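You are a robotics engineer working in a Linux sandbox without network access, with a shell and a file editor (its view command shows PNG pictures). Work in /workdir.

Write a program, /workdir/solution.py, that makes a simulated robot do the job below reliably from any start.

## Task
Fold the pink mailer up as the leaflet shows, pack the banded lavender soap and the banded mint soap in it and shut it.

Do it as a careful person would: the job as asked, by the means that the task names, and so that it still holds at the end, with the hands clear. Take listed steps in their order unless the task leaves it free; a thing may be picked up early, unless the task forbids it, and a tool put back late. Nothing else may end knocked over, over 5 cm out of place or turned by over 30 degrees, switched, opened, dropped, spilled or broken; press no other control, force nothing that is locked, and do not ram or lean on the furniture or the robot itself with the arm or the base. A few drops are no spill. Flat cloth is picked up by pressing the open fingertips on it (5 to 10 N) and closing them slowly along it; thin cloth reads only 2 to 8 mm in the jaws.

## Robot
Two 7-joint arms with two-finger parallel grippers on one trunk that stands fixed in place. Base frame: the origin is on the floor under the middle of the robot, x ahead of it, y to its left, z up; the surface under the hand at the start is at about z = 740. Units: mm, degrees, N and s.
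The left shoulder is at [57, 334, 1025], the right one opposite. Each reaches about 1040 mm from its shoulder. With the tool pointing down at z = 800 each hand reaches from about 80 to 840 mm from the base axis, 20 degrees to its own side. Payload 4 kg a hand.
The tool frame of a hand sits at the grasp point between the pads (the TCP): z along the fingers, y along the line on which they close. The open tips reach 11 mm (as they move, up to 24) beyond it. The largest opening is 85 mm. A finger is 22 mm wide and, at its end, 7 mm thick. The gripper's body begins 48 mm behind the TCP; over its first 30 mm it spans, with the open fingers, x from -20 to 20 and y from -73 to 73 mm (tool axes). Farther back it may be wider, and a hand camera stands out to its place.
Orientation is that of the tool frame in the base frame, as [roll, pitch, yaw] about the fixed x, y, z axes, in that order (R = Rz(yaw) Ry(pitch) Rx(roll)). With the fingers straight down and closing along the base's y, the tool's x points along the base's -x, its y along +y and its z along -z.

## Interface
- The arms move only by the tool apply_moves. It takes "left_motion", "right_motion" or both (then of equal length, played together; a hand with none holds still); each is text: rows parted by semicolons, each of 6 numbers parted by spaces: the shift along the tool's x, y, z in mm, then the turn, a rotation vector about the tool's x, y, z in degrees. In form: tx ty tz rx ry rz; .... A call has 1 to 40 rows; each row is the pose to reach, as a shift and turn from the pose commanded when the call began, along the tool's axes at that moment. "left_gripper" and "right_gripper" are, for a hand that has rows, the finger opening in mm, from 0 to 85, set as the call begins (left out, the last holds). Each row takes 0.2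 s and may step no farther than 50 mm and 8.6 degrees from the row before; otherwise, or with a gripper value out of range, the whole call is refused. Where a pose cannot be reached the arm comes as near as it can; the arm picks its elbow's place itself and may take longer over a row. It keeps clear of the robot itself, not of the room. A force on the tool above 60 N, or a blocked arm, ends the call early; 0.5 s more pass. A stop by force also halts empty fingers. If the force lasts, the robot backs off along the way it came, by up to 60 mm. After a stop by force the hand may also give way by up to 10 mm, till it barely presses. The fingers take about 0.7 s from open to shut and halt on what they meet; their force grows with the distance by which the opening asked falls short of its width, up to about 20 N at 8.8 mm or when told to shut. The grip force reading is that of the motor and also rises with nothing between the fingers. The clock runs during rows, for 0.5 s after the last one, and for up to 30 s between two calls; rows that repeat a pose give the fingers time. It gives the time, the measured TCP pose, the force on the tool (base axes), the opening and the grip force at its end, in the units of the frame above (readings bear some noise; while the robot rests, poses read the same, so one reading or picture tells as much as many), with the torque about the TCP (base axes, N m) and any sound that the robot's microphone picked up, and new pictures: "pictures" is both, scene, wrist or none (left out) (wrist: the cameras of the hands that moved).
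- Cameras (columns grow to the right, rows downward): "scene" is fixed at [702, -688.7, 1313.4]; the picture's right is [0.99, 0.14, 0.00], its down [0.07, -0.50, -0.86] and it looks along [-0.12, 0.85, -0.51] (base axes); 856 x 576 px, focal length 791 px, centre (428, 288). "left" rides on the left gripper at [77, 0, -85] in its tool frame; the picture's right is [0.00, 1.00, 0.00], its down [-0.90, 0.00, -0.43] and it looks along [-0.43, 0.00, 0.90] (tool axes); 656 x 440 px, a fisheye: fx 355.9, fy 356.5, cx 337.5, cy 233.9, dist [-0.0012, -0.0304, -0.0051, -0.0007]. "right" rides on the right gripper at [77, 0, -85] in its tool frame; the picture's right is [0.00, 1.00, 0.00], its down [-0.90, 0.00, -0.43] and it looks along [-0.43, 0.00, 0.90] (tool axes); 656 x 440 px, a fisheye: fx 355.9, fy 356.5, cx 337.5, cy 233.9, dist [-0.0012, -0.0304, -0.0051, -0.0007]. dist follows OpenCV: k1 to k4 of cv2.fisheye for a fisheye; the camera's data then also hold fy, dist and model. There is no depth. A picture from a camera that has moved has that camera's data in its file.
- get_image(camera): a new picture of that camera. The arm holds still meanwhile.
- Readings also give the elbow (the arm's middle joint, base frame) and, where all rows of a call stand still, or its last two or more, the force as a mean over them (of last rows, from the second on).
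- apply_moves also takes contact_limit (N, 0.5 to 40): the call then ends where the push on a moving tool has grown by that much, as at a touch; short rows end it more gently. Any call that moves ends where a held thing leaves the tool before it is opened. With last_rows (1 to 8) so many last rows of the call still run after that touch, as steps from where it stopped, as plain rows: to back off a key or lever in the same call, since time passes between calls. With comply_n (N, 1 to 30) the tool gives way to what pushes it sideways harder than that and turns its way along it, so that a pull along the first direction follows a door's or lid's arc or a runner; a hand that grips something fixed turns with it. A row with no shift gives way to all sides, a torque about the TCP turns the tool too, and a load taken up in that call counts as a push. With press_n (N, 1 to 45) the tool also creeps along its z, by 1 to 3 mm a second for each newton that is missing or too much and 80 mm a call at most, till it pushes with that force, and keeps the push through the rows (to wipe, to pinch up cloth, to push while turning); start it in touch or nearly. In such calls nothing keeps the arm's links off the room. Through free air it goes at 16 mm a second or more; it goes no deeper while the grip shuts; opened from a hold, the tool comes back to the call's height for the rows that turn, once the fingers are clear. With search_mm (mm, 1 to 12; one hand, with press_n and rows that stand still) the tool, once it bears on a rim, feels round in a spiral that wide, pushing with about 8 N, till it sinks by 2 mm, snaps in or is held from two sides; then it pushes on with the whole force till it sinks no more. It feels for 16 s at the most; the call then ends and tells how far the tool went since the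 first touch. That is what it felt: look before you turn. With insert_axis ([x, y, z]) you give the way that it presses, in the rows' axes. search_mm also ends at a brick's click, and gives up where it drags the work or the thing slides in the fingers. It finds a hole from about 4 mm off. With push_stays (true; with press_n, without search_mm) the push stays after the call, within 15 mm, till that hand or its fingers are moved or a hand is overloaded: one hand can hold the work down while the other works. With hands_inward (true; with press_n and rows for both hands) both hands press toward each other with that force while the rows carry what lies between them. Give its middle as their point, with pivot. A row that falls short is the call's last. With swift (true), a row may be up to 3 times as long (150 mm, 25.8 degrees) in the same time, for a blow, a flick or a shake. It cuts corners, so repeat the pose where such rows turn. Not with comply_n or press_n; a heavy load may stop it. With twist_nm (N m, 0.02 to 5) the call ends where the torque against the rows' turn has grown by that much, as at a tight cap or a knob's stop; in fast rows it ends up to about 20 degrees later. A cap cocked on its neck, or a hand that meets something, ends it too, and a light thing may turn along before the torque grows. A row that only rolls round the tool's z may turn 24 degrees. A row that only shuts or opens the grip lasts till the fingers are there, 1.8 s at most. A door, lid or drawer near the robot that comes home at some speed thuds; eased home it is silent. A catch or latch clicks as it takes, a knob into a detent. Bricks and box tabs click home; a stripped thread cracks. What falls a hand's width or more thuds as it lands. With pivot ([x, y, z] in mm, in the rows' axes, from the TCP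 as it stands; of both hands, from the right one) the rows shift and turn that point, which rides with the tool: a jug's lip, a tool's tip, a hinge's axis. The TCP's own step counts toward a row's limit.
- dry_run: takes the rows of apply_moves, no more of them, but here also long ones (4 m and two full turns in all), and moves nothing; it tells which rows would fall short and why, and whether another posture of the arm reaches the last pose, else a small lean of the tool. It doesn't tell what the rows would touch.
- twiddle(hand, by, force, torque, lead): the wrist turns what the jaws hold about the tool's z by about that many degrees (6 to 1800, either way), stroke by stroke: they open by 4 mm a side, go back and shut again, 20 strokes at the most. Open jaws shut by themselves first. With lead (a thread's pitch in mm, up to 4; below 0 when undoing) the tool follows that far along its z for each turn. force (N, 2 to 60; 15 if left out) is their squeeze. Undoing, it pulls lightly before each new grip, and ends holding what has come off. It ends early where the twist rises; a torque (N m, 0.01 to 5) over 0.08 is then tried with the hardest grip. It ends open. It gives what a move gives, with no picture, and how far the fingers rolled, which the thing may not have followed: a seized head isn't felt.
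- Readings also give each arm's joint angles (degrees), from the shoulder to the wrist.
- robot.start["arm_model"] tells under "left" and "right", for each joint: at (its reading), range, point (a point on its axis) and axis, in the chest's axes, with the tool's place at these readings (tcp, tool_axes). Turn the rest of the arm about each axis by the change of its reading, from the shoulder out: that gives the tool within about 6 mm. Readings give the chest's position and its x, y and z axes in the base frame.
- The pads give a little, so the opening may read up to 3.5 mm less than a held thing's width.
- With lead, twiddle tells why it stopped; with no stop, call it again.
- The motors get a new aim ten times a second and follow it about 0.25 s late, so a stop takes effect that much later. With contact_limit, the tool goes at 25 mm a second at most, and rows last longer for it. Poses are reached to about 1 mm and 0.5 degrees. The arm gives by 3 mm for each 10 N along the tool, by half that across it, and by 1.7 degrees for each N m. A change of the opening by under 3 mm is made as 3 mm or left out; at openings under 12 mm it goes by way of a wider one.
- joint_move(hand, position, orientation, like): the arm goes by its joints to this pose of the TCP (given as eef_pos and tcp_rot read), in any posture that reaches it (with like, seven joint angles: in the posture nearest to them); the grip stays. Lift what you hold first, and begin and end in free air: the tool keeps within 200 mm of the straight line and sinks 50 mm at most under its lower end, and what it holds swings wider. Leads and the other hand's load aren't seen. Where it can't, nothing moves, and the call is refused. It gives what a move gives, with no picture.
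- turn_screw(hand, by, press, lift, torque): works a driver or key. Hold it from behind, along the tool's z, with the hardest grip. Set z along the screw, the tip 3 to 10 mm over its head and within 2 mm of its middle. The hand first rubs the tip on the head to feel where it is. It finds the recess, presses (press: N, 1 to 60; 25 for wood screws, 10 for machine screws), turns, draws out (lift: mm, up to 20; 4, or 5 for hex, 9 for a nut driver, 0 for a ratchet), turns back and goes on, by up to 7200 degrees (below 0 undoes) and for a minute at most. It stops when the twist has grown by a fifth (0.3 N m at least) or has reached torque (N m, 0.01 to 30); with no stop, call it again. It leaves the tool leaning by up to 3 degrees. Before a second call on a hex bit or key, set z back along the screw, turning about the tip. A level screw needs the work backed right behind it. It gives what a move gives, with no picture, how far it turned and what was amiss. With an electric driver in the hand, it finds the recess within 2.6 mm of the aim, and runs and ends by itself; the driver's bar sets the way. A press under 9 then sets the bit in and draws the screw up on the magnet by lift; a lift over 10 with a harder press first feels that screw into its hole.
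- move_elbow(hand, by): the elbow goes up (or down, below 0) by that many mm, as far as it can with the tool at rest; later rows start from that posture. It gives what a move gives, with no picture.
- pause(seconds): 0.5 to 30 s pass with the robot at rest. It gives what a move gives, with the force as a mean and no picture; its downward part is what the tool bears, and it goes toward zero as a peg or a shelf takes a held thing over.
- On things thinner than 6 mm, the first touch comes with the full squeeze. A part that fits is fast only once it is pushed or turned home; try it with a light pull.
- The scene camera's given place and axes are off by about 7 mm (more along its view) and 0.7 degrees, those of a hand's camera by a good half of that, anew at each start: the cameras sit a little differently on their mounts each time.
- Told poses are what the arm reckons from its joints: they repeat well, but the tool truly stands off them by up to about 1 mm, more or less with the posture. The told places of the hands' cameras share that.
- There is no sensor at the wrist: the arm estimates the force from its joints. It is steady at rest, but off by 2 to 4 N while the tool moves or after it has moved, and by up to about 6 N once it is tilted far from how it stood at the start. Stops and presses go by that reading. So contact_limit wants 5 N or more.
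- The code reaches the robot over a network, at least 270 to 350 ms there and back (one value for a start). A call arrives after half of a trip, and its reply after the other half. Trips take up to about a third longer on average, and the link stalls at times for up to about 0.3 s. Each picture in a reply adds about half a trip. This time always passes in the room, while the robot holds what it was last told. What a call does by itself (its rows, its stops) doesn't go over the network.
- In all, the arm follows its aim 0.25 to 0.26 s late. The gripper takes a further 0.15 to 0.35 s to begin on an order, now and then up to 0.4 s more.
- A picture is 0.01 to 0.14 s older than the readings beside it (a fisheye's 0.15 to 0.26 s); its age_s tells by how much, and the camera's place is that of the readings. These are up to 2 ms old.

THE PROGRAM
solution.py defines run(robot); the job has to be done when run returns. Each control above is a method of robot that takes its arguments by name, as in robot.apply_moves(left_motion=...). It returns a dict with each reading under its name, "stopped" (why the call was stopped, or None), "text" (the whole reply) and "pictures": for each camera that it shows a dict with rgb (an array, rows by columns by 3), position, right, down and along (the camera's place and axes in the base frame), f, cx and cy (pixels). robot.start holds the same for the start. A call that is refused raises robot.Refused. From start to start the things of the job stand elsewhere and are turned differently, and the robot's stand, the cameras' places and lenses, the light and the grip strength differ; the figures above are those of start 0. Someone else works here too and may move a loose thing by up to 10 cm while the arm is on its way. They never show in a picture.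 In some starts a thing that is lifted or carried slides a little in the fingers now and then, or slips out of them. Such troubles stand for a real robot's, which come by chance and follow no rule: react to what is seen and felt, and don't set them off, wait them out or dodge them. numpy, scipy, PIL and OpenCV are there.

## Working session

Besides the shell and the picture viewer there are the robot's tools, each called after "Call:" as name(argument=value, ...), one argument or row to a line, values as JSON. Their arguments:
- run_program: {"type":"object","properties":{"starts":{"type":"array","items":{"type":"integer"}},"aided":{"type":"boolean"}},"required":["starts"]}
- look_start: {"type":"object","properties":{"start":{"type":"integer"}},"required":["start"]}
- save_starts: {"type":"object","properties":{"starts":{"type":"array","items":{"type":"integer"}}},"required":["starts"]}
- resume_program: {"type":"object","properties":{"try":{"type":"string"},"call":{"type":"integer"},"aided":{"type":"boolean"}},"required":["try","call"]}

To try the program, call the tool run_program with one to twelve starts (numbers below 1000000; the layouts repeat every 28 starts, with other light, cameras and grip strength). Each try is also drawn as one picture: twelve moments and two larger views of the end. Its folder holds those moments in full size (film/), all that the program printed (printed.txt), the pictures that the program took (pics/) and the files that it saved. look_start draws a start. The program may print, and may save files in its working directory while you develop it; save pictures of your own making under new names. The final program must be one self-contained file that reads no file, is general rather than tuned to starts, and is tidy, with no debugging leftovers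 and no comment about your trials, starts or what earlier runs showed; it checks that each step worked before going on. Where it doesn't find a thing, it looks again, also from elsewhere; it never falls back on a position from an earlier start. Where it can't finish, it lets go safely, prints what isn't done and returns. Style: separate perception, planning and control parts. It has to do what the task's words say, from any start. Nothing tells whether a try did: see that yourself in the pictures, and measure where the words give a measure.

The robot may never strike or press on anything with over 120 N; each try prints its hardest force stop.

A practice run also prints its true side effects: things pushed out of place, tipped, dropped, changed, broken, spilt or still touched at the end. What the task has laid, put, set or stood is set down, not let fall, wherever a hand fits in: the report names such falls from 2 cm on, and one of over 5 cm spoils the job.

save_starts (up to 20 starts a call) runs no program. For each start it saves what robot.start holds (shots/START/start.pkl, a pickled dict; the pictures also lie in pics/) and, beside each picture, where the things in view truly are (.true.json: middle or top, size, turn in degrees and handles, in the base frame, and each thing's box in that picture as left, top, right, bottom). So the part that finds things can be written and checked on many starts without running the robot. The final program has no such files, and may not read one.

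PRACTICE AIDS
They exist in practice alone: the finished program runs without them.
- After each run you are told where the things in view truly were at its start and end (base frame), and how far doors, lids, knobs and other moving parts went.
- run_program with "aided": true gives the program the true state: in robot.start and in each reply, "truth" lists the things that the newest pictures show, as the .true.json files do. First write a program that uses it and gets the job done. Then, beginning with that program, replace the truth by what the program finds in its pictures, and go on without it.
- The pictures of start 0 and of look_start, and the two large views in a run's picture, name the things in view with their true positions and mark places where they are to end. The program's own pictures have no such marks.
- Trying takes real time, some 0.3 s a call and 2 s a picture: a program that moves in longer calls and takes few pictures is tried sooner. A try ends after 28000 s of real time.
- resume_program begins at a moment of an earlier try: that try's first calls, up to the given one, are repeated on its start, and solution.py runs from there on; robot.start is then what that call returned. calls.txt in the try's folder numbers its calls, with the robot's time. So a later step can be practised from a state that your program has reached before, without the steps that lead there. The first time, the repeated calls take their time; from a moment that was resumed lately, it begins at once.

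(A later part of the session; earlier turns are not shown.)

```bash
cd /workdir && cat src/30_arm.py src/40_strokes.py
```

```text
# ======================================================================================== planning

# Balls that cover the hand with its camera and plug: x, y, z in the tool's frame, and radius.
HAND_BALLS = np.array([(0, 22, -5, 28), (0, -22, -5, 28), (0, 35, -60, 32), (0, -35, -60, 32), (0, 0, -110, 42),
                       (0, 0, -160, 46), (82, 0, -100, 26), (56, 25, -154, 32), (56, -25, -154, 32),
                       (-44, 0, -106, 22), (0, 0, -210, 46)], float)
# Balls along the arm: between which two joints, how far along, and radius.
ARM_BALLS = ((5, 6, 0.5, 46), (5, 6, 0, 52), (3, 5, 0.8, 48), (3, 5, 0.6, 48), (3, 5, 0.4, 48), (3, 5, 0.2, 50),
             (3, 5, 0, 60), (1, 3, 0.8, 52), (1, 3, 0.6, 52), (1, 3, 0.4, 52))
RADII = np.r_[HAND_BALLS[:, 3], [ball[3] for ball in ARM_BALLS]]


class Arm:
    """Kinematics of one arm. Every method takes many postures at once."""

    LEVER = 300.0  # mm that count as much as one radian

    def __init__(self, start, hand):
        model = start['arm_model'][hand]
        chest = pose(start['chest position'], np.array(start['chest axes']).T)
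        self.reading = np.array(model['at'])
        self.low, self.high = np.array(model['range']).T
        self.points = apply(chest, model['point'])
        self.axes = np.array(model['axis']) @ chest[:3, :3].T
        self.axes /= np.linalg.norm(self.axes, axis=1, keepdims=True)
        self.cross = np.cross(np.eye(3), self.axes[:, None])
        self.tool = chest @ pose(model['tcp'], from_rotvec(to_rotvec(np.array(model['tool_axes']).T)))
        straight, points, axes = self.forward(np.zeros((1, 7)))
        self.senses = np.sign(axes[0].sum(1))
        self.straight_tool = straight[0, :3, :3]
        self.shoulder = np.r_[points[0, 0, :2], points[0, 1, 2]]
        self.upper, self.fore, self.hand = np.diff(np.r_[points[0, [1, 3, 5], 2], straight[0, 2, 3]])

    def forward(self, joints):
        """Tool poses, joint points and joint axes."""
        count = len(joints)
        change = np.radians(joints - self.reading)[..., None, None]
        turns = np.eye(3) + np.sin(change) * self.cross + (1 - np.cos(change)) * (self.cross @ self.cross)
        rotation, point = np.tile(np.eye(3), (count, 1, 1)), np.tile(self.points[0], (count, 1))
        points, axes = np.empty((count, 7, 3)), np.empty((count, 7, 3))
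        links = np.diff(np.vstack([self.points, self.tool[:3, 3]]), axis=0)
        for i in range(7):
            points[:, i], axes[:, i] = point, rotation @ self.axes[i]
            rotation = rotation @ turns[:, i]
            point = point + rotation @ links[i]
        tool = np.tile(np.eye(4), (count, 1, 1))
        tool[:, :3, :3], tool[:, :3, 3] = rotation @ self.tool[:3, :3], point
        return tool, points, axes

    def solve(self, joints, goals, rounds, keep_elbow=False):
        """Least joint motion to the goals. Gives the joints and by how much they fall short."""
        for i in range(rounds + 1):
            tool, points, axes = self.forward(joints)
            turn = np.cross(tool[:, :3, :3], goals[..., :3, :3], axis=-2).sum(-1) / 2
            error = np.hstack([goals[..., :3, 3] - tool[:, :3, 3], turn * self.LEVER])
            short = np.linalg.norm(error, axis=1)
            if i == rounds or short.max() < 0.5:
                return joints, short
            jacobian = np.concatenate([np.cross(axes, tool[:, None, :3, 3] - points), axes * self.LEVER], 2)
            if keep_elbow:
                jacobian[:, 2] = 0
            normal = jacobian.transpose(0, 2, 1) @ jacobian + 100 * np.eye(6)
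            change = np.degrees(jacobian @ np.linalg.solve(normal, error[..., None]))[..., 0]
            joints = joints + change / np.maximum(1, np.abs(change).max(1, keepdims=True) / 30)

    def postures(self, goals, rolls):
        """For each goal, the postures with the given rolls of the upper arm and either bend of the wrist."""
        count = len(goals)
        goals = np.repeat(goals, 2 * len(rolls), axis=0)
        roll, bend = np.tile(np.repeat(rolls, 2), count), np.tile([1, -1], count * len(rolls))
        wrist = goals[:, :3, 3] - self.hand * goals[:, :3, 2] - self.shoulder
        span = np.linalg.norm(wrist, axis=1)
        elbow = (span ** 2 - self.upper ** 2 - self.fore ** 2) / (2 * self.upper * self.fore)
        elbow = np.degrees(np.arccos(np.clip(elbow, -0.9, 0.98)))
        x, y, z = self.fore * sin(elbow) * cos(roll), self.fore * sin(elbow) * sin(roll), self.upper + self.fore * cos(elbow)
        lift = np.degrees(np.arccos(np.clip(wrist[:, 2] / np.hypot(x, z), -1, 1)) - np.arctan2(x, z))
        swing = bearing(wrist) - np.degrees(np.arctan2(y, x * cos(lift) + z * sin(lift)))
        forearm = rot('ZYZ', np.c_[swing, lift, roll]) @ rot('y', elbow[:, None])
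        rest = forearm.transpose(0, 2, 1) @ goals[:, :3, :3] @ self.straight_tool.T
        joints = np.c_[swing, lift, roll, elbow, bearing(rest[:, :, 2] * bend[:, None]),
                       bend * np.degrees(np.arccos(np.clip(rest[:, 2, 2], -1, 1))),
                       bearing(rest[:, 2] * bend[:, None] * (-1, 1, 1))]
        joints, short = self.solve(joints * self.senses, goals, 4, keep_elbow=True)
        return wrap(joints), short

    def follow(self, joints, path):
        """Joints along paths (one per posture), as the robot moves them, and the worst shortfall."""
        course, worst = [], 0
        for i in range(path.shape[1]):
            joints, short = self.solve(joints, path[:, i], 3)
            course.append(joints)
            worst = np.maximum(worst, short)
        return np.stack(course, 1), worst

    def margin(self, joints):
        """Degrees left to the nearest joint limit, or to the wrist's singular posture."""
        limits = np.minimum(joints - self.low, self.high - joints)
        limits[..., 3] = np.minimum(limits[..., 3], joints[..., 3] - 15)
        singular = np.hypot(joints[..., 5], 0.4 * wrap(joints[..., 4] - 90, 180))
        return np.minimum(limits.min(-1), singular - 4)

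    def balls(self, joints):
        """Middles of the balls that cover hand and arm."""
        tool, points, _ = self.forward(joints.reshape(-1, 7))
        hand = HAND_BALLS[:, :3] @ tool[:, :3, :3].transpose(0, 2, 1) + tool[:, None, :3, 3]
        arm = np.stack([points[:, a] * (1 - t) + points[:, b] * t for a, b, t, _ in ARM_BALLS], 1)
        return np.concatenate([hand, arm], 1).reshape(*joints.shape[:-1], -1, 3)


# Hand paths are written for the right hand in the mailer's frame; the left hand plays their mirror image.
# A crease keeps about 0.6 of the angle that it was bent to, so each is bent well past a right angle.

STIFFNESS = 2.8  # N per mm with which the arm gives along the tool


@dataclass
class Move:
    """Tool poses that are played in one go."""
    poses: list
    width: float = None  # opening of the jaws, set as the move begins
    settle: int = 0      # rows at rest after the last pose
    dwell: float = 0     # seconds to stay there
    step: float = 40     # longest row
    push: float = 0      # force with which the hand should then bear down
    holds: tuple = None  # range of the opening at which the jaws should then have something between them


def poses_of(moves):
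    return [p for move in moves for p in move.poses]


def on_side(side, moves):
    return [replace(move, poses=[mirrored(p) for p in move.poses]) for move in moves] if side == 'left' else moves


class Hold:
    """Fingertips pressed down on the card."""

    def __init__(self, touch, width, force, hover=25):
        heights = (5, 1, -2, -6, -force / STIFFNESS - 1.5)
        self.touch, self.grip = touch, raised(touch, heights[-1])
        self.down = [Move([raised(touch, hover)], width),
                     Move([raised(touch, z) for z in heights], settle=1, step=25, push=force)]
        self.up = [Move([raised(touch, 10), raised(touch, hover)])]

    @classmethod
    def on_blank(cls, x, y, lean, camera, width=0, force=30, hover=25):
        touch = tool((x, y, 0), camera, leaning(0, lean), width)
        return cls(raised(touch, CARD - apply(touch, finger_outline(width))[:, 2].min()), width, force, hover)


class Edge:
    """Finger poses at the free edge of a flat panel: X runs outward from its crease, Y along it."""

    def __init__(self, x, y, outward, length, width, camera_inward):
        self.frame = pose((x, y, 0), rot('z', outward))
        self.length, self.width = length, width
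        self.facing = 1 if camera_inward else -1
        self.half = width / 2 + 7.5

    def finger(self, X, Z, which=0, up=0, yaw=0, roll=0, pitch=0, Y=0):
        """Puts a finger's inner side, up from its tip, at (X, Z); which is the finger at +Y or -Y."""
        lean = rot('y', pitch) @ rot('z', yaw) @ rot('x', roll)
        offset = (11 * self.facing, self.facing * which * self.half, -up)
        return self.frame @ tool((X, Y + which * self.half, Z), 90 + 90 * self.facing, lean, self.width, offset)

    def pry(self, lead, squeeze, rise, curl=0.0):
        """One finger lifts the edge by friction while the other stays low and then takes it on its face.

        Gives the moves and the hand's roll at their end.
        """
        yaw, X = 6 * lead, self.length

        def roll(height):
            return lead * np.degrees(np.arcsin(height / 2 / self.half))

        def spun(hand_pose, which):
            pivot = np.array([X - squeeze - curl * rise ** 2, which * self.half, rise])
            return self.frame @ pose(pivot, rot('z', -yaw)) @ pose(-pivot) @ inverse(self.frame) @ hand_pose

        meet = [self.finger(X + gap, z, lead, yaw=yaw) for gap, z in ((8, 8), (4, -0.5), (-squeeze, -0.5))]
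        lift = [self.finger(X - squeeze - curl * z * z, z - 0.5, lead, yaw=yaw, roll=roll(z)) for z in (rise / 2, rise)]
        lift.append(spun(lift[-1], lead))
        lift.append(spun(lift[-1], -lead))
        return [Move([self.finger(X + 8, 20)], self.width), Move(meet, step=6), Move(lift)], roll(rise)

    def push(self, angle, up=12, deeper=0):
        """Both fingers behind the panel when it stands at an angle."""
        radius = self.length - deeper - (up if angle > 90 else 0)
        return self.finger(radius * cos(angle) + 1.5 * sin(angle), 1.5 + radius * sin(angle) - 1.5 * cos(angle),
                           up=0 if angle > 90 else up)


class FrontWall:
    """Lifts the wall while the other hand holds close by, then creases it while that hand holds farther off."""

    def __init__(self):
        edge = Edge(35, -HALF_DEPTH, -90, 64.5, 20, camera_inward=False)
        self.lift, roll = edge.pry(-1, squeeze=8, rise=8, curl=1 / 130)
        path = [edge.finger(edge.length * cos(a) + 1.5 * sin(a) - 8, 1.5 + edge.length * sin(a) - 1.5 * cos(a),
                            1, 7, 6 * left, roll * left) for a, left in ((11, 0.75), (17, 0.5), (23, 0.25), (30, 0))]
        path += [edge.push(a, 7 + (a - 30) / 12, 7 * (90 - a) / 60) for a in np.linspace(37, 88, 8)]
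        self.lift.append(Move(path + [edge.push(a) for a in np.linspace(88, 30, 5)] + [edge.finger(66, 70)]))
        self.crease = [Move([edge.finger(68, 70), edge.finger(68, 20)], edge.width),
                       Move([edge.push(a) for a in np.linspace(30, 150, 12)], settle=1, dwell=2),
                       Move([edge.push(a) for a in np.linspace(150, 65, 8)] + [edge.finger(48, 85)])]
        self.holds = Hold.on_blank(-25, 5, 45, 90), Hold.on_blank(35, 25, 40, 90, force=25)


class BackWall:
    """Gets under the tuck flap's side edge, raises wall and lid as one, then creases the wall low down."""

    def __init__(self):
        edge = Edge(0, 243, 0, 71.5, 12, camera_inward=True)
        self.lift, roll = edge.pry(1, squeeze=4, rise=7)
        under = [edge.finger(edge.length - inward, 176 * sin(a), -1, up, -6 * left, roll * left, pitch,
                             Y=HALF_DEPTH + 176 * cos(a) - 243 + edge.half)
                 for a, up, pitch, left, inward in ((3.5, 5, 8, 0.7, 4), (5, 5, 22, 0.3, 3.5), (7, 8, 37, 0, 2.5),
                                                    (10, 16, 48, 0, 0))]
        beside = shifted(self.behind(20), 90)
        self.lift += [Move(under), Move([self.behind(a) for a in (12, 20, 30, 40, 50, 60, 70, 60, 48, 37, 25)] + [beside], 0)]
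        over = [self.behind(*row) for row in (
            (100, 183, 58, 48, 15), (110, 175, 55, 45, 28), (115, 140, 50, 42, 32), (120, 105, 45, 36, 35, 4),
            (126, 75, 40, 28, 35, 2), (134, 55, 30, 20, 30, 0), (141, 50, 10, 12, 0, 0), (150, 48, 5, 10, 0, 0),
            (157, 48, 5, 10, 0, 0))]
        back = over[::-1] + [self.behind(a) for a in (90, 80, 70)]
        self.crease = [Move([beside], 0), Move([self.behind(a) for a in np.linspace(20, 90, 8)] + over, settle=1, dwell=14),
                       Move(back + [shifted(back[-1], 70, 10, 10)])]
        self.holds = Hold.on_blank(-10, 8, 30, 0, hover=80), Hold.on_blank(168, 0, 20, 0, width=70, hover=80)

    @staticmethod
    def behind(angle, height=186, x=60, lean=50, toward=0, bend=6):
        """Fingers behind the wall at its angle, at a distance up from its crease; the lid bends on a little."""
        top = np.array([0, HALF_DEPTH + WALL * cos(angle), 1.5 + WALL * sin(angle)])
        along = np.array([0, cos(angle + bend), sin(angle + bend)])
        normal = np.array([0, sin(angle + bend), -cos(angle + bend)])
        hand = tool(top + (x, 0, 0) + (height - WALL) * along, 180, leaning(toward, lean))
        return touching(hand, top, normal, lambda p: p[:, 0] < (71.5 if angle < 105 else 135))


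class Pinch:
    """Holds the box by its front wall, which also sets that wall upright."""

    def __init__(self):
        def at(y):
            return tool((28, y, 16), 0, leaning(0, 18), CARD)

        self.touch = self.grip = at(-HALF_DEPTH)
        self.down = [Move([backed(at(-60), 75)], 34), Move([backed(at(-59), 35), self.grip], step=20),
                     Move([self.grip], 0, settle=3, holds=(0.7, 7)), Move([raised(self.grip, -4)])]
        self.up = [Move([self.grip], 26, settle=2), Move([backed(self.grip, 30), backed(self.grip, 85)])]


def fold_ear(end):
    """Folds the ear of the back wall (end 1) or the front wall (end -1) in."""
    wall = 85 if end > 0 else 90
    up, inward = np.array([0, end * cos(wall), sin(wall)]), np.array([0, -end * sin(wall), cos(wall)])
    root, out = np.array([85, HALF_DEPTH * end, 1.5]), np.array([1, 0, 0])

    def behind(angle):
        along, normal = cos(angle) * out + sin(angle) * inward, sin(angle) * out - cos(angle) * inward
        lean = np.interp(angle, [45, 130], [42, 32]) if end > 0 else 30
        toward = np.interp(angle, [0, 110], [0, -50 if end > 0 else 15])
        hand = tool(root + 34 * along + 24 * up, toward, leaning(toward, lean))
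        return touching(hand, root, normal, lambda p: ((p - root) @ along < 52) & ((p - root) @ up < WALL))

    path = [behind(a) for a in np.linspace(-5, 162 if end > 0 else 146, 14)]
    return [Move([backed(behind(-30), 85)], 0), Move([behind(-30)] + path, settle=1, dwell=4),
            Move(path[-2:4:-1] + [backed(path[5], 85)])]


def right_back_wall():
    """Pushes the flat wing forward: a back wall that leans out props the side wall open with its ear."""
    def at(x, y):
        return tool((x, y, 112), 0, leaning(0, 50))

    return [Move([at(170, 135)], 0), Move([at(100, 135), at(100, 79), at(100, 59)], settle=2, step=15),
            Move([at(100, 100), at(190, 100)])]


class SideWall:
    """Raises the side flap, rolls its inner wall over between the jaws and presses its tabs home."""

    def __init__(self):
        edge = Edge(HALF_WIDTH, 0, 0, 134, 12, camera_inward=True)
        self.lift, roll = edge.pry(1, squeeze=4, rise=7)
        under = [edge.finger(edge.length * cos(a) - inward, edge.length * sin(a), -1, up, -6 * left, roll * left, pitch)
                 for a, up, pitch, left, inward in ((4.5, 5, 8, 0.7, 4), (7, 5, 20, 0.3, 3.5), (11, 8, 32, 0, 3),
                                                    (17, 14, 40, 0, 2))]
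        self.lift.append(Move(under))
        rise = [self.behind(a, 12, d, 40, 180) for a, d in ((22, 50), (32, 46), (42, 42), (52, 38), (62, 35), (72, 33))]
        rise += [self.behind(80, 12, 33, 32, 180), self.behind(84, 12, 33, 30, 135, 8), self.behind(84, 12, 33, 30, 90, 15)]
        wide = 44
        over = [self.behind(91, bend, 34 - bend / 22, 25, 90, 15, wide) for bend in (15, 30, 45, 60, 75, 90)]
        over += [self.astride(42, wide, 18, 91), self.astride(34, wide, 9), self.astride(26, wide), self.astride(20, wide)]
        self.roll = [Move(rise, 0),
                     Move([self.behind(84, 12, 33, 30, 90, 15, wide * k) for k in (0.3, 0.6, 0.9, 1)], wide), Move(over)]
        shut = self.astride(20, 10)
        self.close = [Move([self.astride(20, 24)], 24, settle=2), Move([shut], 0, settle=3, holds=(3, 16)),
                      Move([shut], 24, settle=2), Move([backed(shut, 75)])]

        def above(z):
            return tool((83, 4, z), 90, rot('x', 15), offset=(11, 0, 0))

        self.seat = [Move([above(88)], 0, settle=2), Move([above(z) for z in (76, 71, 67, 63, 59)], settle=2),
                     Move([above(70), above(100)])]
        self.moves = self.lift + self.roll + self.close + self.seat + [Move([shifted(above(140), 40, -30)])]

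    @staticmethod
    def behind(angle, bend, distance, lean, camera, tilt=0, width=0):
        """The inner finger on the inner wall, at a distance from the wall top, which is bent over by so much."""
        def ray(degrees):
            return np.array([cos(degrees), 0, sin(degrees)])

        top = np.array([HALF_WIDTH, 0, 1.5]) + 65.2 * ray(angle) + 6.9 * ray(angle + bend / 2)
        along, outline = ray(angle + bend), finger_outline(width)
        hand = tool(top + distance * along, camera, rot('x', tilt) @ leaning(0, lean), width,
                    (0, -width / 2 - 3.75 if width else 0, 0))
        return touching(hand, top, ray(angle + bend - 90), lambda p: (p - top) @ along < 63,
                        outline=outline[outline[:, 1] < 0] if width else outline)

    @staticmethod
    def astride(z, width, lean=0, x=89.5):
        """Jaws around the double wall, the outer finger against it."""
        return tool((x, 0, z), 90, rot('x', 15) @ leaning(0, lean), width, (0, width / 2, 0))


def hold_on_rim():
    """Holds the box by the outer edge of a finished side wall, clear of the lid's way."""
    hold = Hold(tool((89.6, -21, RIM), 0, leaning(0, 15), 40, (-3, 0, 0)), 40, 28)
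    away = shifted(hold.touch, 60, -20, 70)
    hold.down.insert(0, Move([away], 40))
    hold.up.append(Move([away]))
    return hold


def lid_corner(lid, flap):
    """The tuck flap's crease, and the directions along the lid toward it and along the flap from it.

    The lid's angle is counted from upright, the flap's from the lid.
    """
    along_lid, along_flap = (np.array([0, -sin(a), cos(a)]) for a in (lid, lid + flap))
    return np.array([0, HALF_DEPTH, 1.5 + WALL]) + LID * along_lid, along_lid, along_flap


def fold_tuck(camera):
    """Takes the flap's side edge loosely between the jaws and rolls the hand, which puts no load on the box."""
    def fork(lid, flap, play=0, x=58):
        corner, _, along = lid_corner(lid, flap)
        return tool(corner + 26 * along + (x, 0, 0), camera, rot('x', lid + flap + play) @ rot('y', 90), 6)

    bend = [fork(min(10, flap / 2), flap, 7) for flap in np.linspace(8, 104, 13)]
    rest = [fork(1, 57, x=x) for x in (58, 90, 150)]
    return [Move([fork(0, 0, x=150)], 56), Move([fork(0, 0)]), Move([fork(0, 0)], 6, settle=4),
            Move(bend, settle=1, dwell=6), Move([fork(6, 85, 3), rest[0]]), Move(rest[:1], 26, settle=2), Move(rest[1:])]


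def fold_wing():
    def behind(angle):
        root = np.array([77, HALF_DEPTH + np.interp(angle, [70, 130], [0, 14]), 104])
        along, normal = np.array([cos(angle), -sin(angle), 0]), np.array([sin(angle), cos(angle), 0])
        toward = np.interp(angle, [0, 120], [0, -55])
        hand = tool(root + 40 * along, toward, leaning(toward, 44))
        return touching(hand, root, normal, lambda p: ((p - root) @ along < 56) & (p[:, 2] < 150))

    path = [behind(a) for a in np.linspace(-5, 172, 15)]
    return [Move([backed(behind(-35), 90)], 0), Move([behind(-35)] + path, settle=1, dwell=5),
            Move(path[-2:5:-1] + [backed(path[6], 85)])]


class Lid:
    """Carries lid and tuck flap down between two fingertips, so that the flap goes in behind the front wall.

    The jaws come down wide, to get the rear finger behind the lid however it leans.
    """

    WIDE, WIDTH = 70, 44
    X = 35

    def __init__(self, camera, tilt):
        self.camera, self.tilt = camera, tilt
        down = [self.on_flap(*row) for row in ((-2, 52, 28), (-2, 68, 31), (1, 82, 36), (6, 98, 43))]
        carry = [self.astride(a, np.interp(a, [15, 40], [112, 122]), max(0, a - 20) * 0.7) for a in np.linspace(15, 66, 10)]
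        corner, along, _ = lid_corner(66, 122)
        behind = (corner - self.tips(66, 122, 32) - rot('x', 32)[:, 1] * self.WIDTH / 2) @ along
        free = [self.on_lid(a, lean, behind) for a, lean in ((66, 22), (67, 11), (70, 0))]
        self.tuck = [Move([raised(down[0], 45)], self.WIDE), Move(down, step=15), Move(down[-1:], self.WIDTH, settle=2),
                     Move(carry), Move(free)]
        self.press = [Move([self.on_lid(a, 0, behind) for a in (75, 80, 85, 90, 93)], settle=1, dwell=10),
                      Move([self.on_lid(a, 0, behind) for a in (90, 87, 84, 80, 70)] + [raised(free[-1], 60)])]
        self.moves = self.tuck + self.press

    def hand(self, point, lean=0, width=WIDTH):
        """The lower corners of the fingertips on either side of a point."""
        return tool(point + (self.X, 0, 0), self.camera, rot('x', lean) @ rot('y', self.tilt), width,
                    (11 * cos(self.camera), 0, 0))

    def on_flap(self, lid, flap, distance):
        corner, _, along = lid_corner(lid, flap)
        return self.hand(corner + distance * along + (0, self.WIDE / 2, 2), width=self.WIDE)

    def tips(self, lid, flap, lean):
        """The point between the fingertips when the rear one is on the lid and the front one on the flap."""
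        corner, *directions = lid_corner(lid, flap)
        normals = np.array([(d[2], -d[1]) for d in directions])
        half = rot('x', lean)[1:, 1] * self.WIDTH / 2
        return np.r_[0, np.linalg.solve(normals, (normals * [corner[1:] - half, corner[1:] + half]).sum(1) + CARD / 2)]

    def astride(self, lid, flap, lean):
        return self.hand(self.tips(lid, flap, lean), lean)

    def on_lid(self, lid, lean, behind):
        corner, along, _ = lid_corner(lid, 90)
        tip = corner - behind * along + CARD / 2 * np.array([0, along[2], -along[1]])
        return self.hand(tip - rot('x', lean)[:, 1] * self.WIDTH / 2, lean)


class SoapGrip:
    """Takes a soap across its width, or across its length, in a frame whose x is the line on which the jaws close.

    The hand is tipped toward -y, which lengthens its reach and keeps it off the lid.
    """

    def __init__(self, tilt, camera, size=SOAP[1]):
        self.tilt, self.size = tilt, size
        self.grip = grip = tool((0, 0, 4 + 11 * sin(tilt)), camera, rot('x', tilt), size)
        wide = min(85, size + 30)
        self.hover = [Move([raised(grip, 110)], wide)]
        self.take = [Move([raised(grip, z) for z in (60, 40, 20, 10, 4)], step=25),
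                     Move([grip], 0, settle=3, holds=(size - 6, size + 4)), Move([raised(grip, 30)])]

    def frame(self, soap, turn):
        return on_table(soap[0], soap[1], soap[2] + turn + 90 * (self.size != SOAP[1]))

    def in_box(self, half, box):
        """Where the hand lays the soap; it leans toward the middle, or its knuckles would meet the side wall."""
        laid = pose((-12, self.tilt / 5, CARD), rot('y', 18)) @ pose((-self.size / 2, 0, 0)) @ self.grip
        return box @ (laid if half == 'left' else mirrored(laid))
```

```bash
cd /workdir && cat src/50_route.py src/55_steps.py src/57_sites.py
```

```text
def key_poses(poses, step=60, turn=20):
    """A path thinned out or filled in to about even steps, for judging it."""
    kept = [poses[0]]
    for candidate in poses[1:-1]:
        change = inverse(kept[-1]) @ candidate
        if np.linalg.norm(change[:3, 3]) > step / 2 or np.linalg.norm(to_rotvec(change[:3, :3])) > turn / 2:
            kept.append(candidate)
    return np.array(kept[:1] + subdivide(kept[0], kept[1:] + poses[-1:], step, turn))


def box_clearance(balls, radii, frame, low, high):
    local = apply(inverse(frame), balls)
    return (np.linalg.norm(np.maximum(0, np.maximum(low - local, local - high)), axis=-1) - radii).min(-1)


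def trunk_clearance(balls):
    """Distance from the robot's mast and from the plate that its arms stand on."""
    mast = (np.linalg.norm(balls[..., :2], axis=-1) - RADII - 45).min(-1)
    count = len(HAND_BALLS) + 4
    return np.minimum(mast, box_clearance(balls[..., :count, :], RADII[:count], np.eye(4), (-130, -430, 0), (130, 430, 900)))


def arm_clearance(balls, others, hands_too=True):
    gaps = np.linalg.norm(balls[..., None, :] - others, axis=-1) - RADII[:, None] - RADII
    if not hands_too:
        gaps[..., :len(HAND_BALLS), :len(HAND_BALLS)] = np.inf
    return gaps.min((-1, -2))


@dataclass
class Route:
    """Up from where the hand is, over by the joints, and down to where its work begins."""
    rise: np.ndarray
    swings: list  # of (pose, joints)
    score: float


class Planner:
    """Judges paths by the room that they leave to the joints and around the arm.

    A score is in degrees of joint travel; a clearance counts half a degree for each mm.
    """

    ROLLS = np.arange(-75.0, 76, 15)
    AMPLE = 22.0

    def __init__(self, start, room):
        self.arms = {hand: Arm(start, hand) for hand in HANDS}
        self.room = room

    def work_scores(self, hand, paths, rolls=ROLLS[1::2], others=None, hands_too=True, box=None):
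        """For each path, the postures to begin it in and their scores."""
        arm = self.arms[hand]
        joints, _ = arm.postures(paths[:, 0], rolls)
        course, short = arm.follow(joints, np.repeat(paths, 2 * len(rolls), axis=0))
        balls = arm.balls(course)
        clearance = np.minimum(trunk_clearance(balls), self.room.clearance(balls, RADII) + 10)
        if box:
            clearance = np.minimum(clearance, box_clearance(balls, RADII, *box) + 20)
        if others is not None:
            clearance = np.minimum(clearance, arm_clearance(balls, others, hands_too) + 10)
        scores = np.minimum(arm.margin(course), clearance / 2).min(1) - 3 * np.maximum(0, short - 2)
        return joints.reshape(len(paths), -1, 7), scores.reshape(len(paths), -1)

    def swing_clearance(self, hand, first, last, others, box):
        """Least clearance on the straight ways in joint space from one posture to each of some others."""
        arm = self.arms[hand]
        line = first + (last - first)[:, None] * np.linspace(0, 1, 15)[:, None]
        balls = arm.balls(line)
        clearance = np.minimum.reduce([trunk_clearance(balls), self.room.clearance(balls, RADII),
                                       arm_clearance(balls, others), box_clearance(balls, RADII, *box),
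                                       (balls[..., 2] - RADII).min(-1) - TABLE_Z - 30])
        # The robot takes another way where the tool would stray or sink too far.
        tips = balls[..., :2, :].mean(-2)
        chord = tips[:, :1] + (tips[:, -1:] - tips[:, :1]) * np.linspace(0, 1, 15)[:, None]
        stray = np.linalg.norm(tips[:, :, None] - chord[:, None], axis=-1).min(-1).max(-1)
        sink = tips[:, [0, -1], 2].min(1) - tips[..., 2].min(1)
        ends = np.minimum(clearance[:, 0], clearance[:, -1])
        return np.minimum.reduce([clearance.min(1) + np.clip(20 - ends, 0, 15), 220 - stray, 75 - sink])

    @staticmethod
    def lifted_clear(hand_pose, box, extra):
        for height in range(0, 300, 15):
            balls = apply(raised(hand_pose, height), HAND_BALLS[:, :3])
            if (box_clearance(balls, HAND_BALLS[:, 3], *box) > 20
                    and (balls[:, 2] - HAND_BALLS[:, 3]).min() > TABLE_Z + 60):
                break
        return raised(hand_pose, height + extra)

    def route(self, hand, joints, now, poses, other_joints, other_holds, mailer):
        """The best way for a hand to the first of the poses, in a posture that suits them all."""
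        arm, box, best = self.arms[hand], keep_out(mailer), None
        others = self.arms[OTHER[hand]].balls(other_joints)
        rest = self.resting_pose(hand, mailer.place)
        stops = arm.postures(rest[None], self.ROLLS[3:8:2])[0][::2]
        for rise_more, drop_more in ((0, 0), (60, 60), (120, 0), (0, 120), (140, 140)):
            rise, drop = self.lifted_clear(now, box, rise_more), self.lifted_clear(poses[0], box, drop_more)
            risen, short = arm.follow(joints[None], key_poses([now, rise])[None])
            risen = risen[0, -1]
            goals, scores = (a[0] for a in self.work_scores(hand, key_poses([drop] + poses)[None], self.ROLLS,
                                                            others, not other_holds))
            scores = np.minimum(scores, self.AMPLE) - 3 * max(0, short[0] - 2) - (rise_more + drop_more) / 100
            first_legs = self.swing_clearance(hand, risen, stops, others, box)
            for stop, first_leg in [(None, np.inf)] + list(zip(stops, first_legs)):
                origin = risen if stop is None else stop
                clearance = np.minimum(first_leg, self.swing_clearance(hand, origin, goals, others, box))
                total = scores - np.maximum(0, 30 - clearance) - np.abs(goals - origin).max(1) / 60 - 5 * (stop is not None)
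                i = total.argmax()
                if best is None or total[i] > best.score:
                    best = Route(rise, ([] if stop is None else [(rest, stop)]) + [(drop, goals[i])], total[i])
            if best.score > self.AMPLE - 6:
                break
        return best

    def resting_pose(self, hand, work):
        """High up, and turned outward from the work."""
        x, y, _ = self.arms[hand].shoulder
        away = np.clip(bearing(work[:2] - (x, y)) - 60 * SIDE[hand], -90, 90)
        return tool((x + 370 * cos(away), y + 370 * sin(away), TABLE_Z + 360), away)

    def look_pose(self, hand, target, camera, height, others=None):
        """Fingers pointing at a spot on the table from as nearly overhead as the arm allows."""
        toward = bearing(self.arms[hand].shoulder[:2] - target)
        leans, turns = np.reshape(np.meshgrid([0, 12, 24, 36, 48, 56], [0, -30, 30]), (2, -1))
        poses = np.array([backed(tool((*target, TABLE_Z), camera + turn, leaning(toward, lean)), height / cos(lean))
                          for lean, turn in zip(leans, turns)])
        scores = self.work_scores(hand, poses[:, None], others=others)[1].max(1)
        return poses[(np.minimum(scores, self.AMPLE) - leans / 4 - abs(turns) / 10).argmax()]


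def keep_out(mailer):
    """The box around all that stands up from the mailer: its frame and two corners."""
    points = mailer.locate(EDGE_PANELS, EDGE_POINTS)
    points = np.vstack([points[points[:, 2] > 15], [(-HALF_WIDTH, -HALF_DEPTH, 0), (HALF_WIDTH, HALF_DEPTH, 0)]])
    return mailer.frame, points.min(0), points.max(0)


class Stroke:
    """Moves of one hand in the frame of the thing that it works on, with what is needed to judge them."""

    def __init__(self, hand, moves, side=None):
        self.hand, self.moves = hand, on_side(side or hand, moves)
        poses = poses_of(self.moves)
        self.path = key_poses([raised(poses[0], 60)] + poses, 90, 28)
        balls, width = [], 0
        for move in self.moves:
            width = width if move.width is None else move.width
            body = np.vstack([np.pad(finger_outline(width)[::11], ((0, 0), (0, 1))), HAND_BALLS[4:]])
            balls += [np.c_[apply(p, body[:, :3]), body[:, 3]] for p in move.poses]
        balls = np.vstack(balls)
        self.low = np.unique(np.round(balls[balls[:, 2] - balls[:, 3] < 35] / 5), axis=0) * 5


class Grasp(Stroke):
    """A hold on the mailer by one of the hands."""

    def __init__(self, hand, hold, side=None):
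        super().__init__(hand, hold.down, side)
        self.release = on_side(side or hand, hold.up)
        touch, self.grip = on_side(side or hand, [Move([hold.touch, hold.grip])])[0].poses
        width = [move.width for move in hold.down if move.width is not None][-1]
        self.feet = apply(touch, [(0, y * width / 2, fingertip_reach(width)) for y in (-1, 1)])


@dataclass
class Step:
    """A fold, with the ways to make it: each a grasp, or None, and the other hand's stroke."""
    crease: str
    ways: list
    angle: float         # at which the crease should come to rest
    least: float         # and the least that will do
    camera: float = -90  # bearing, in the mailer's frame, from which that is best seen
    along: dict = field(default_factory=dict)  # other creases that are set with it

    def is_done(self, mailer):
        return mailer[self.crease] >= self.least

    def result(self, mailer):
        return mailer.bent({**self.along, self.crease: self.angle})


class Recipe:
    """The steps of the leaflet in their order, the grasps to slide the mailer by, and the grips for a soap."""

    def __init__(self):
        def way(grasps, hand, moves):
            return grasps[OTHER[hand]], Stroke(hand, moves)

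        def either(hold, moves):
            return [(Grasp(OTHER[hand], hold), Stroke(hand, moves)) for hand in HANDS]

        pinch = {hand: Grasp(hand, Pinch()) for hand in HANDS}
        rim = {hand: Grasp(hand, hold_on_rim()) for hand in HANDS}
        front, back, side = FrontWall(), BackWall(), SideWall()
        self.walls = [Step('front wall', either(front.holds[0], front.lift), 42, 25),
                      Step('front wall', either(front.holds[1], front.crease), 86, 68),
                      Step('back wall', either(back.holds[0], back.lift), 33, 22),
                      Step('back wall', either(back.holds[1], back.crease), 76, 62)]
        self.walls += [Step(f'{hand} {name} ear', [way(pinch, hand, fold_ear(end))], 82, 55, -90 * end)
                       for hand in ('right', 'left') for name, end in (('back', 1), ('front', -1))]
        self.walls.append(Step('back wall', [way(pinch, 'left', right_back_wall())], 85, 74))
        self.walls += [Step(f'{hand} outer wall', [way(grasps, hand, side.moves)], 90, 82,
                            along={f'{hand} wall top': 92, f'{hand} inner wall': 88, f'{hand} front ear': 90,
                                   f'{hand} back ear': 90, 'front wall': 89, 'back wall': 88})
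                       for hand, grasps in (('left', pinch), ('right', rim))]
        self.lid = [Step('tuck flap', [way(rim, hand, fold_tuck(camera)) for hand in HANDS for camera in (0, 180)], 56, 40)]
        self.lid += [Step(f'{hand} wing', [way(rim, hand, fold_wing())], 102, 80) for hand in ('right', 'left')]
        self.lid.append(Step('lid', [(None, Stroke(hand, Lid(camera, tilt).moves))
                                     for hand in HANDS for camera in (180, 0) for tilt in (30, 12)], 90, 84,
                             along={'tuck flap': 88, 'left wing': 90, 'right wing': 90}))
        self.pinches = list(pinch.values())
        self.presses = [Grasp(hand, Hold.on_blank(120, 0, lean, camera, 85, force=16), side)
                        for lean in (0, 25, -25) for hand in HANDS for side in SIDE for camera in (0, 180)]
        self.packing_grips = [SoapGrip(8, -90), SoapGrip(20, 90)]
        self.fetching_grips = [SoapGrip(tilt, 90, size) for size in SOAP[1::-1] for tilt in (0, 20, 35, 50)]


class Sites:
    """Finds places on the table at which both arms can do some steps, and ways to slide the mailer there."""

    GOOD, FAIR = 14.0, 8.0
    GRID = np.stack(np.meshgrid(np.arange(340, 661, 20), np.arange(-600, 601, 30), np.arange(-140, -29, 10)), -1).reshape(-1, 3)
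    BASE = np.array([(x * HALF_WIDTH, y * HALF_DEPTH, 0) for x in (-1, 1) for y in (-1, 1)])

    def __init__(self, planner):
        self.planner, self.room = planner, planner.room
        self.known = {}

    def support(self, points, places):
        return self.room.lookup(self.room.to_edge, placed(places, points)).min(-1)

    def around(self, mailer, places):
        """Room between the mailer's panels and the things on the table."""
        points = placed(places, mailer.locate(EDGE_PANELS[::4], EDGE_POINTS[::4])) + (0, 0, TABLE_Z)
        return self.room.lookup(self.room.space, points).min(-1)

    def stroke_scores(self, stroke, places):
        known = self.known.setdefault(stroke, {})
        new = [place for place in map(tuple, places) if place not in known]
        if new:
            frames = np.array([on_table(*place) for place in new])
            scores = self.planner.work_scores(stroke.hand, frames[:, None] @ stroke.path)[1].max(1)
            if isinstance(stroke, Grasp):
                scores = np.minimum(scores, self.support(stroke.feet, new))
            known.update(zip(new, scores))
        return np.array([known[place] for place in map(tuple, places)])

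    def way_scores(self, way, places, soaps):
        scores = np.min([self.stroke_scores(stroke, places) for stroke in way if stroke], axis=0)
        return scores, soaps_met(soaps, spread_over(places, low_parts(way)))

    def best_way(self, step, mailer, soaps, grasp):
        """The best way to do a step where the mailer is, keeping to the present grasp if there is little in it."""
        def merit(way):
            (score,), (met,) = self.way_scores(way, [mailer.place], soaps)
            return min(score, self.GOOD + 4) - 4 * met.sum() + 3 * (way[0] is grasp)

        return max(step.ways, key=merit)

    def slide(self, mailer, goal, soaps):
        """A way to the goal that keeps the mailer on the table and off the things on it, and the soaps that it meets."""
        middle = mailer.locate(EDGE_PANELS, EDGE_POINTS).mean(0, keepdims=True)
        ends = placed([mailer.place, goal], middle)[:, 0, :2]
        turn = wrap(goal[2] - mailer.place[2])
        share = np.linspace(0, 1, 4 + int(max(abs(turn) / 8, np.linalg.norm(ends[1] - ends[0]) / 20)))
        bulges = [(0, 0)] + [(size * cos(a), size * sin(a)) for size in (40, 90) for a in range(0, 360, 45)]
        paths, costs = [], []
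        for total in [turn] + [turn - 360 * np.sign(turn)] * int(abs(turn) > 120):
            for timing in (share, np.clip(2 * share - 1, 0, 1), np.clip(2 * share, 0, 1)):
                for bulge in bulges:
                    line = ends[0] + np.outer(share, ends[1] - ends[0]) + np.outer(sin(180 * share), bulge)
                    yaws = mailer.place[2] + total * timing
                    paths.append(np.c_[placed(np.c_[line, yaws], -middle)[:, 0, :2], yaws])
                    costs.append(np.linalg.norm(bulge) / 100 + 0.3 * (timing is not share) + abs(total) / 200)
        paths = np.array(paths)
        places, shape = paths.reshape(-1, 3), paths.shape[:2]
        around, under = self.around(mailer, places).reshape(shape), self.support(self.BASE, places).reshape(shape)
        free = (around.min(1) >= min(30, around[0, 0])) & (under.min(1) >= min(0, under[0, 0] - 10))
        met = soaps_met(soaps, spread_over(places, lying_parts(mailer)), margin=4).reshape(*shape, -1)[:, 1:].any(1)
        best = np.where(free, np.array(costs) + 4 * met.sum(1), np.inf).argmin()
        return (paths[best], met[best]) if free[best] else (None, None)

    def step_scores(self, steps, places, soaps, floors):
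        """The worst of the steps' scores for each place, and the soaps met; places are given up under their floors."""
        scores, met = np.full(len(places), self.GOOD), np.zeros((len(places), len(soaps)), bool)
        for step in steps:
            alive = np.flatnonzero(scores > floors)
            if not len(alive):
                break
            way_scores, way_met = map(np.array, zip(*(self.way_scores(way, places[alive], soaps) for way in step.ways)))
            best = (np.minimum(way_scores, self.GOOD) - 2 * way_met.sum(-1)).argmax(0), np.arange(len(alive))
            scores[alive] = np.minimum(scores[alive], way_scores[best])
            met[alive] |= way_met[best]
        return scores, met

    def choose(self, mailer, steps, soaps, least):
        """The way to the best place for some steps, which is a single place if it is best to stay, or None."""
        places = np.vstack([mailer.place, self.GRID[self.support(self.BASE, self.GRID) > -10]])
        change = places - mailer.place
        costs = 2.5 + np.linalg.norm(change[:, :2], axis=1) / 100 + abs(wrap(change[:, 2])) / 60
        around = self.around(mailer, places) - 20
        costs[0], around[0] = 0, np.inf
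        limits = np.minimum(self.GOOD, np.minimum(self.support(self.BASE, places) / 2 + 6, around))
        order = np.array([i for i in np.argsort(costs - limits) if limits[i] > least], int)
        best, best_merit = None, -np.inf
        for batch in np.split(order, np.arange(60, len(order), 60)):
            batch = batch[limits[batch] - costs[batch] > best_merit]
            scores, met = self.step_scores(steps, places[batch], soaps, np.maximum(least, best_merit + costs[batch]))
            merits = np.where(scores > least, np.minimum(scores, limits[batch]) - costs[batch] - 2 * met.sum(1), -np.inf)
            for i in np.argsort(-merits):
                if merits[i] <= best_merit:
                    break
                path, swept = self.slide(mailer, places[batch[i]], soaps) if batch[i] else (places[:1], met[i])
                if path is not None and merits[i] - 2 * (swept & ~met[i]).sum() > best_merit:
                    best, best_merit = path, merits[i] - 2 * (swept & ~met[i]).sum()
        return best

    def next_place(self, mailer, steps, soaps, together):
        """Stays if the first few steps can be done here; else gives the way to where as many as possible can."""
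        here = mailer.place[None]
        score = self.step_scores(steps[:together], here, soaps, -np.inf)[0][0]
        if min(score, self.support(self.BASE, here)[0] / 2 + 8) > self.FAIR - 1:
            return here
        for count, least in [(n, self.FAIR) for n in range(len(steps), together - 1, -1)] + [(together, 4), (together, 0)]:
            path = self.choose(mailer, steps[:count], soaps, least)
            if path is not None:
                return path
        return here

    def grasp_to_slide(self, grasps, path):
        """The grasp that takes the mailer farthest along a way, and that part of the way."""
        for share in (1, 0.7, 0.4):
            part = path[:max(2, round(share * len(path)))]
            frames = np.array([on_table(*place) for place in part])

            def merit(grasp):
                poses = np.concatenate([frames[0] @ grasp.path, frames @ grasp.grip])
                return min(self.planner.work_scores(grasp.hand, poses[None])[1].max(), self.support(grasp.feet, part).min())

            merits = np.minimum([merit(grasp) for grasp in grasps], self.GOOD + 6) - np.arange(len(grasps)) / len(grasps)
            if merits.max() > 5:
                break
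        return grasps[merits.argmax()], part

    def soap_score(self, hand, poses, mailer):
        path = key_poses([raised(poses[0], 20)] + poses, 90, 28)
        return min(self.GOOD, self.planner.work_scores(hand, path[None], box=keep_out(mailer))[1].max())

    def pick(self, soap, grips, mailer, halves=()):
        """The best hand, grip and frame to take a soap by, with its score and, of some halves of the box, the one to lay it in."""
        choices = []
        for hand in HANDS:
            for rank, grip in enumerate(grips):
                laid = {half: grip.in_box(half, mailer.frame) for half in halves}
                limits = {half: self.planner.work_scores(hand, np.array([[raised(p, 200), raised(p, 100), p]]))[1].max()
                          for half, p in laid.items()} or {None: self.GOOD}
                half = max(limits, key=lambda half: min(limits[half], self.GOOD) + (half != hand))
                for turn in (0, 180):
                    frame = grip.frame(soap, turn)
                    score = min(limits[half], self.soap_score(hand, [frame @ p for p in poses_of(grip.hover + grip.take)], mailer))
                    choices.append((score - rank * 0.8, Pick(hand, grip, turn, half, score)))
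        return max(choices, key=lambda choice: choice[0])[1]

    def spot_aside(self, pick, soap, mailer, balls, other_soaps):
        """A frame within easy reach in which a soap can be set down out of the way of some balls, or None."""
        shoulder = self.planner.arms[pick.hand].shoulder[:2]
        spots = np.stack(np.meshgrid(np.arange(200, 800, 20.0), np.arange(-1000, 1000, 20.0)), -1).reshape(-1, 2)
        reach = np.linalg.norm(spots - shoulder, axis=1)
        spots = spots[(reach > 330) & (reach < 690) & (self.room.lookup(self.room.to_edge, spots) > 50)
                      & (self.room.lookup(self.room.to_things, spots) > 65)]
        balls = np.vstack([balls] + [(x, y, 0, 55) for x, y, _ in other_soaps])
        gaps = np.array([(np.linalg.norm(balls[:, :2] - spot, axis=1) - balls[:, 3]).min() for spot in spots])
        costs = np.linalg.norm(spots - soap[:2], axis=1) / 4 - np.minimum(gaps, 130)
        for i in [i for i in np.argsort(costs) if gaps[i] > 58][:120:2]:
            frame = on_table(*spots[i], bearing(spots[i] - shoulder) - 90)
            if self.soap_score(pick.hand, [frame @ p for p in poses_of(pick.grip.hover + pick.grip.take)], mailer) > self.FAIR:
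                return frame
        return None


@dataclass
class Pick:
    hand: str
    grip: SoapGrip
    turn: float
    half: str
    score: float
    name: str = None


def low_parts(way):
    return np.vstack([stroke.low for stroke in way if stroke])


def lying_parts(mailer):
    """Points (as balls) of the panels that are low enough to push a soap."""
    points = mailer.locate(EDGE_PANELS[::2], EDGE_POINTS[::2])
    return np.pad(points[points[:, 2] < 25], ((0, 0), (0, 1)))


def spread_over(places, balls):
    """Balls of the mailer's frame for each of some places."""
    return np.dstack([placed(places, balls[:, :3]), np.tile(balls[:, 3], (len(places), 1))])


def soaps_met(soaps, balls, margin=8):
    """For each set of balls, which of the soaps it comes near."""
    met = np.zeros((len(balls), len(soaps)), bool)
    half = np.array([SOAP[1], SOAP[0], 2 * SOAP[2]]) / 2
    for i, (x, y, yaw) in enumerate(soaps if balls.size else ()):
        met[:, i] = box_clearance(balls[..., :3], balls[..., 3], pose((x, y, 0), rot('z', yaw)), -half, half) < margin
    return met
```

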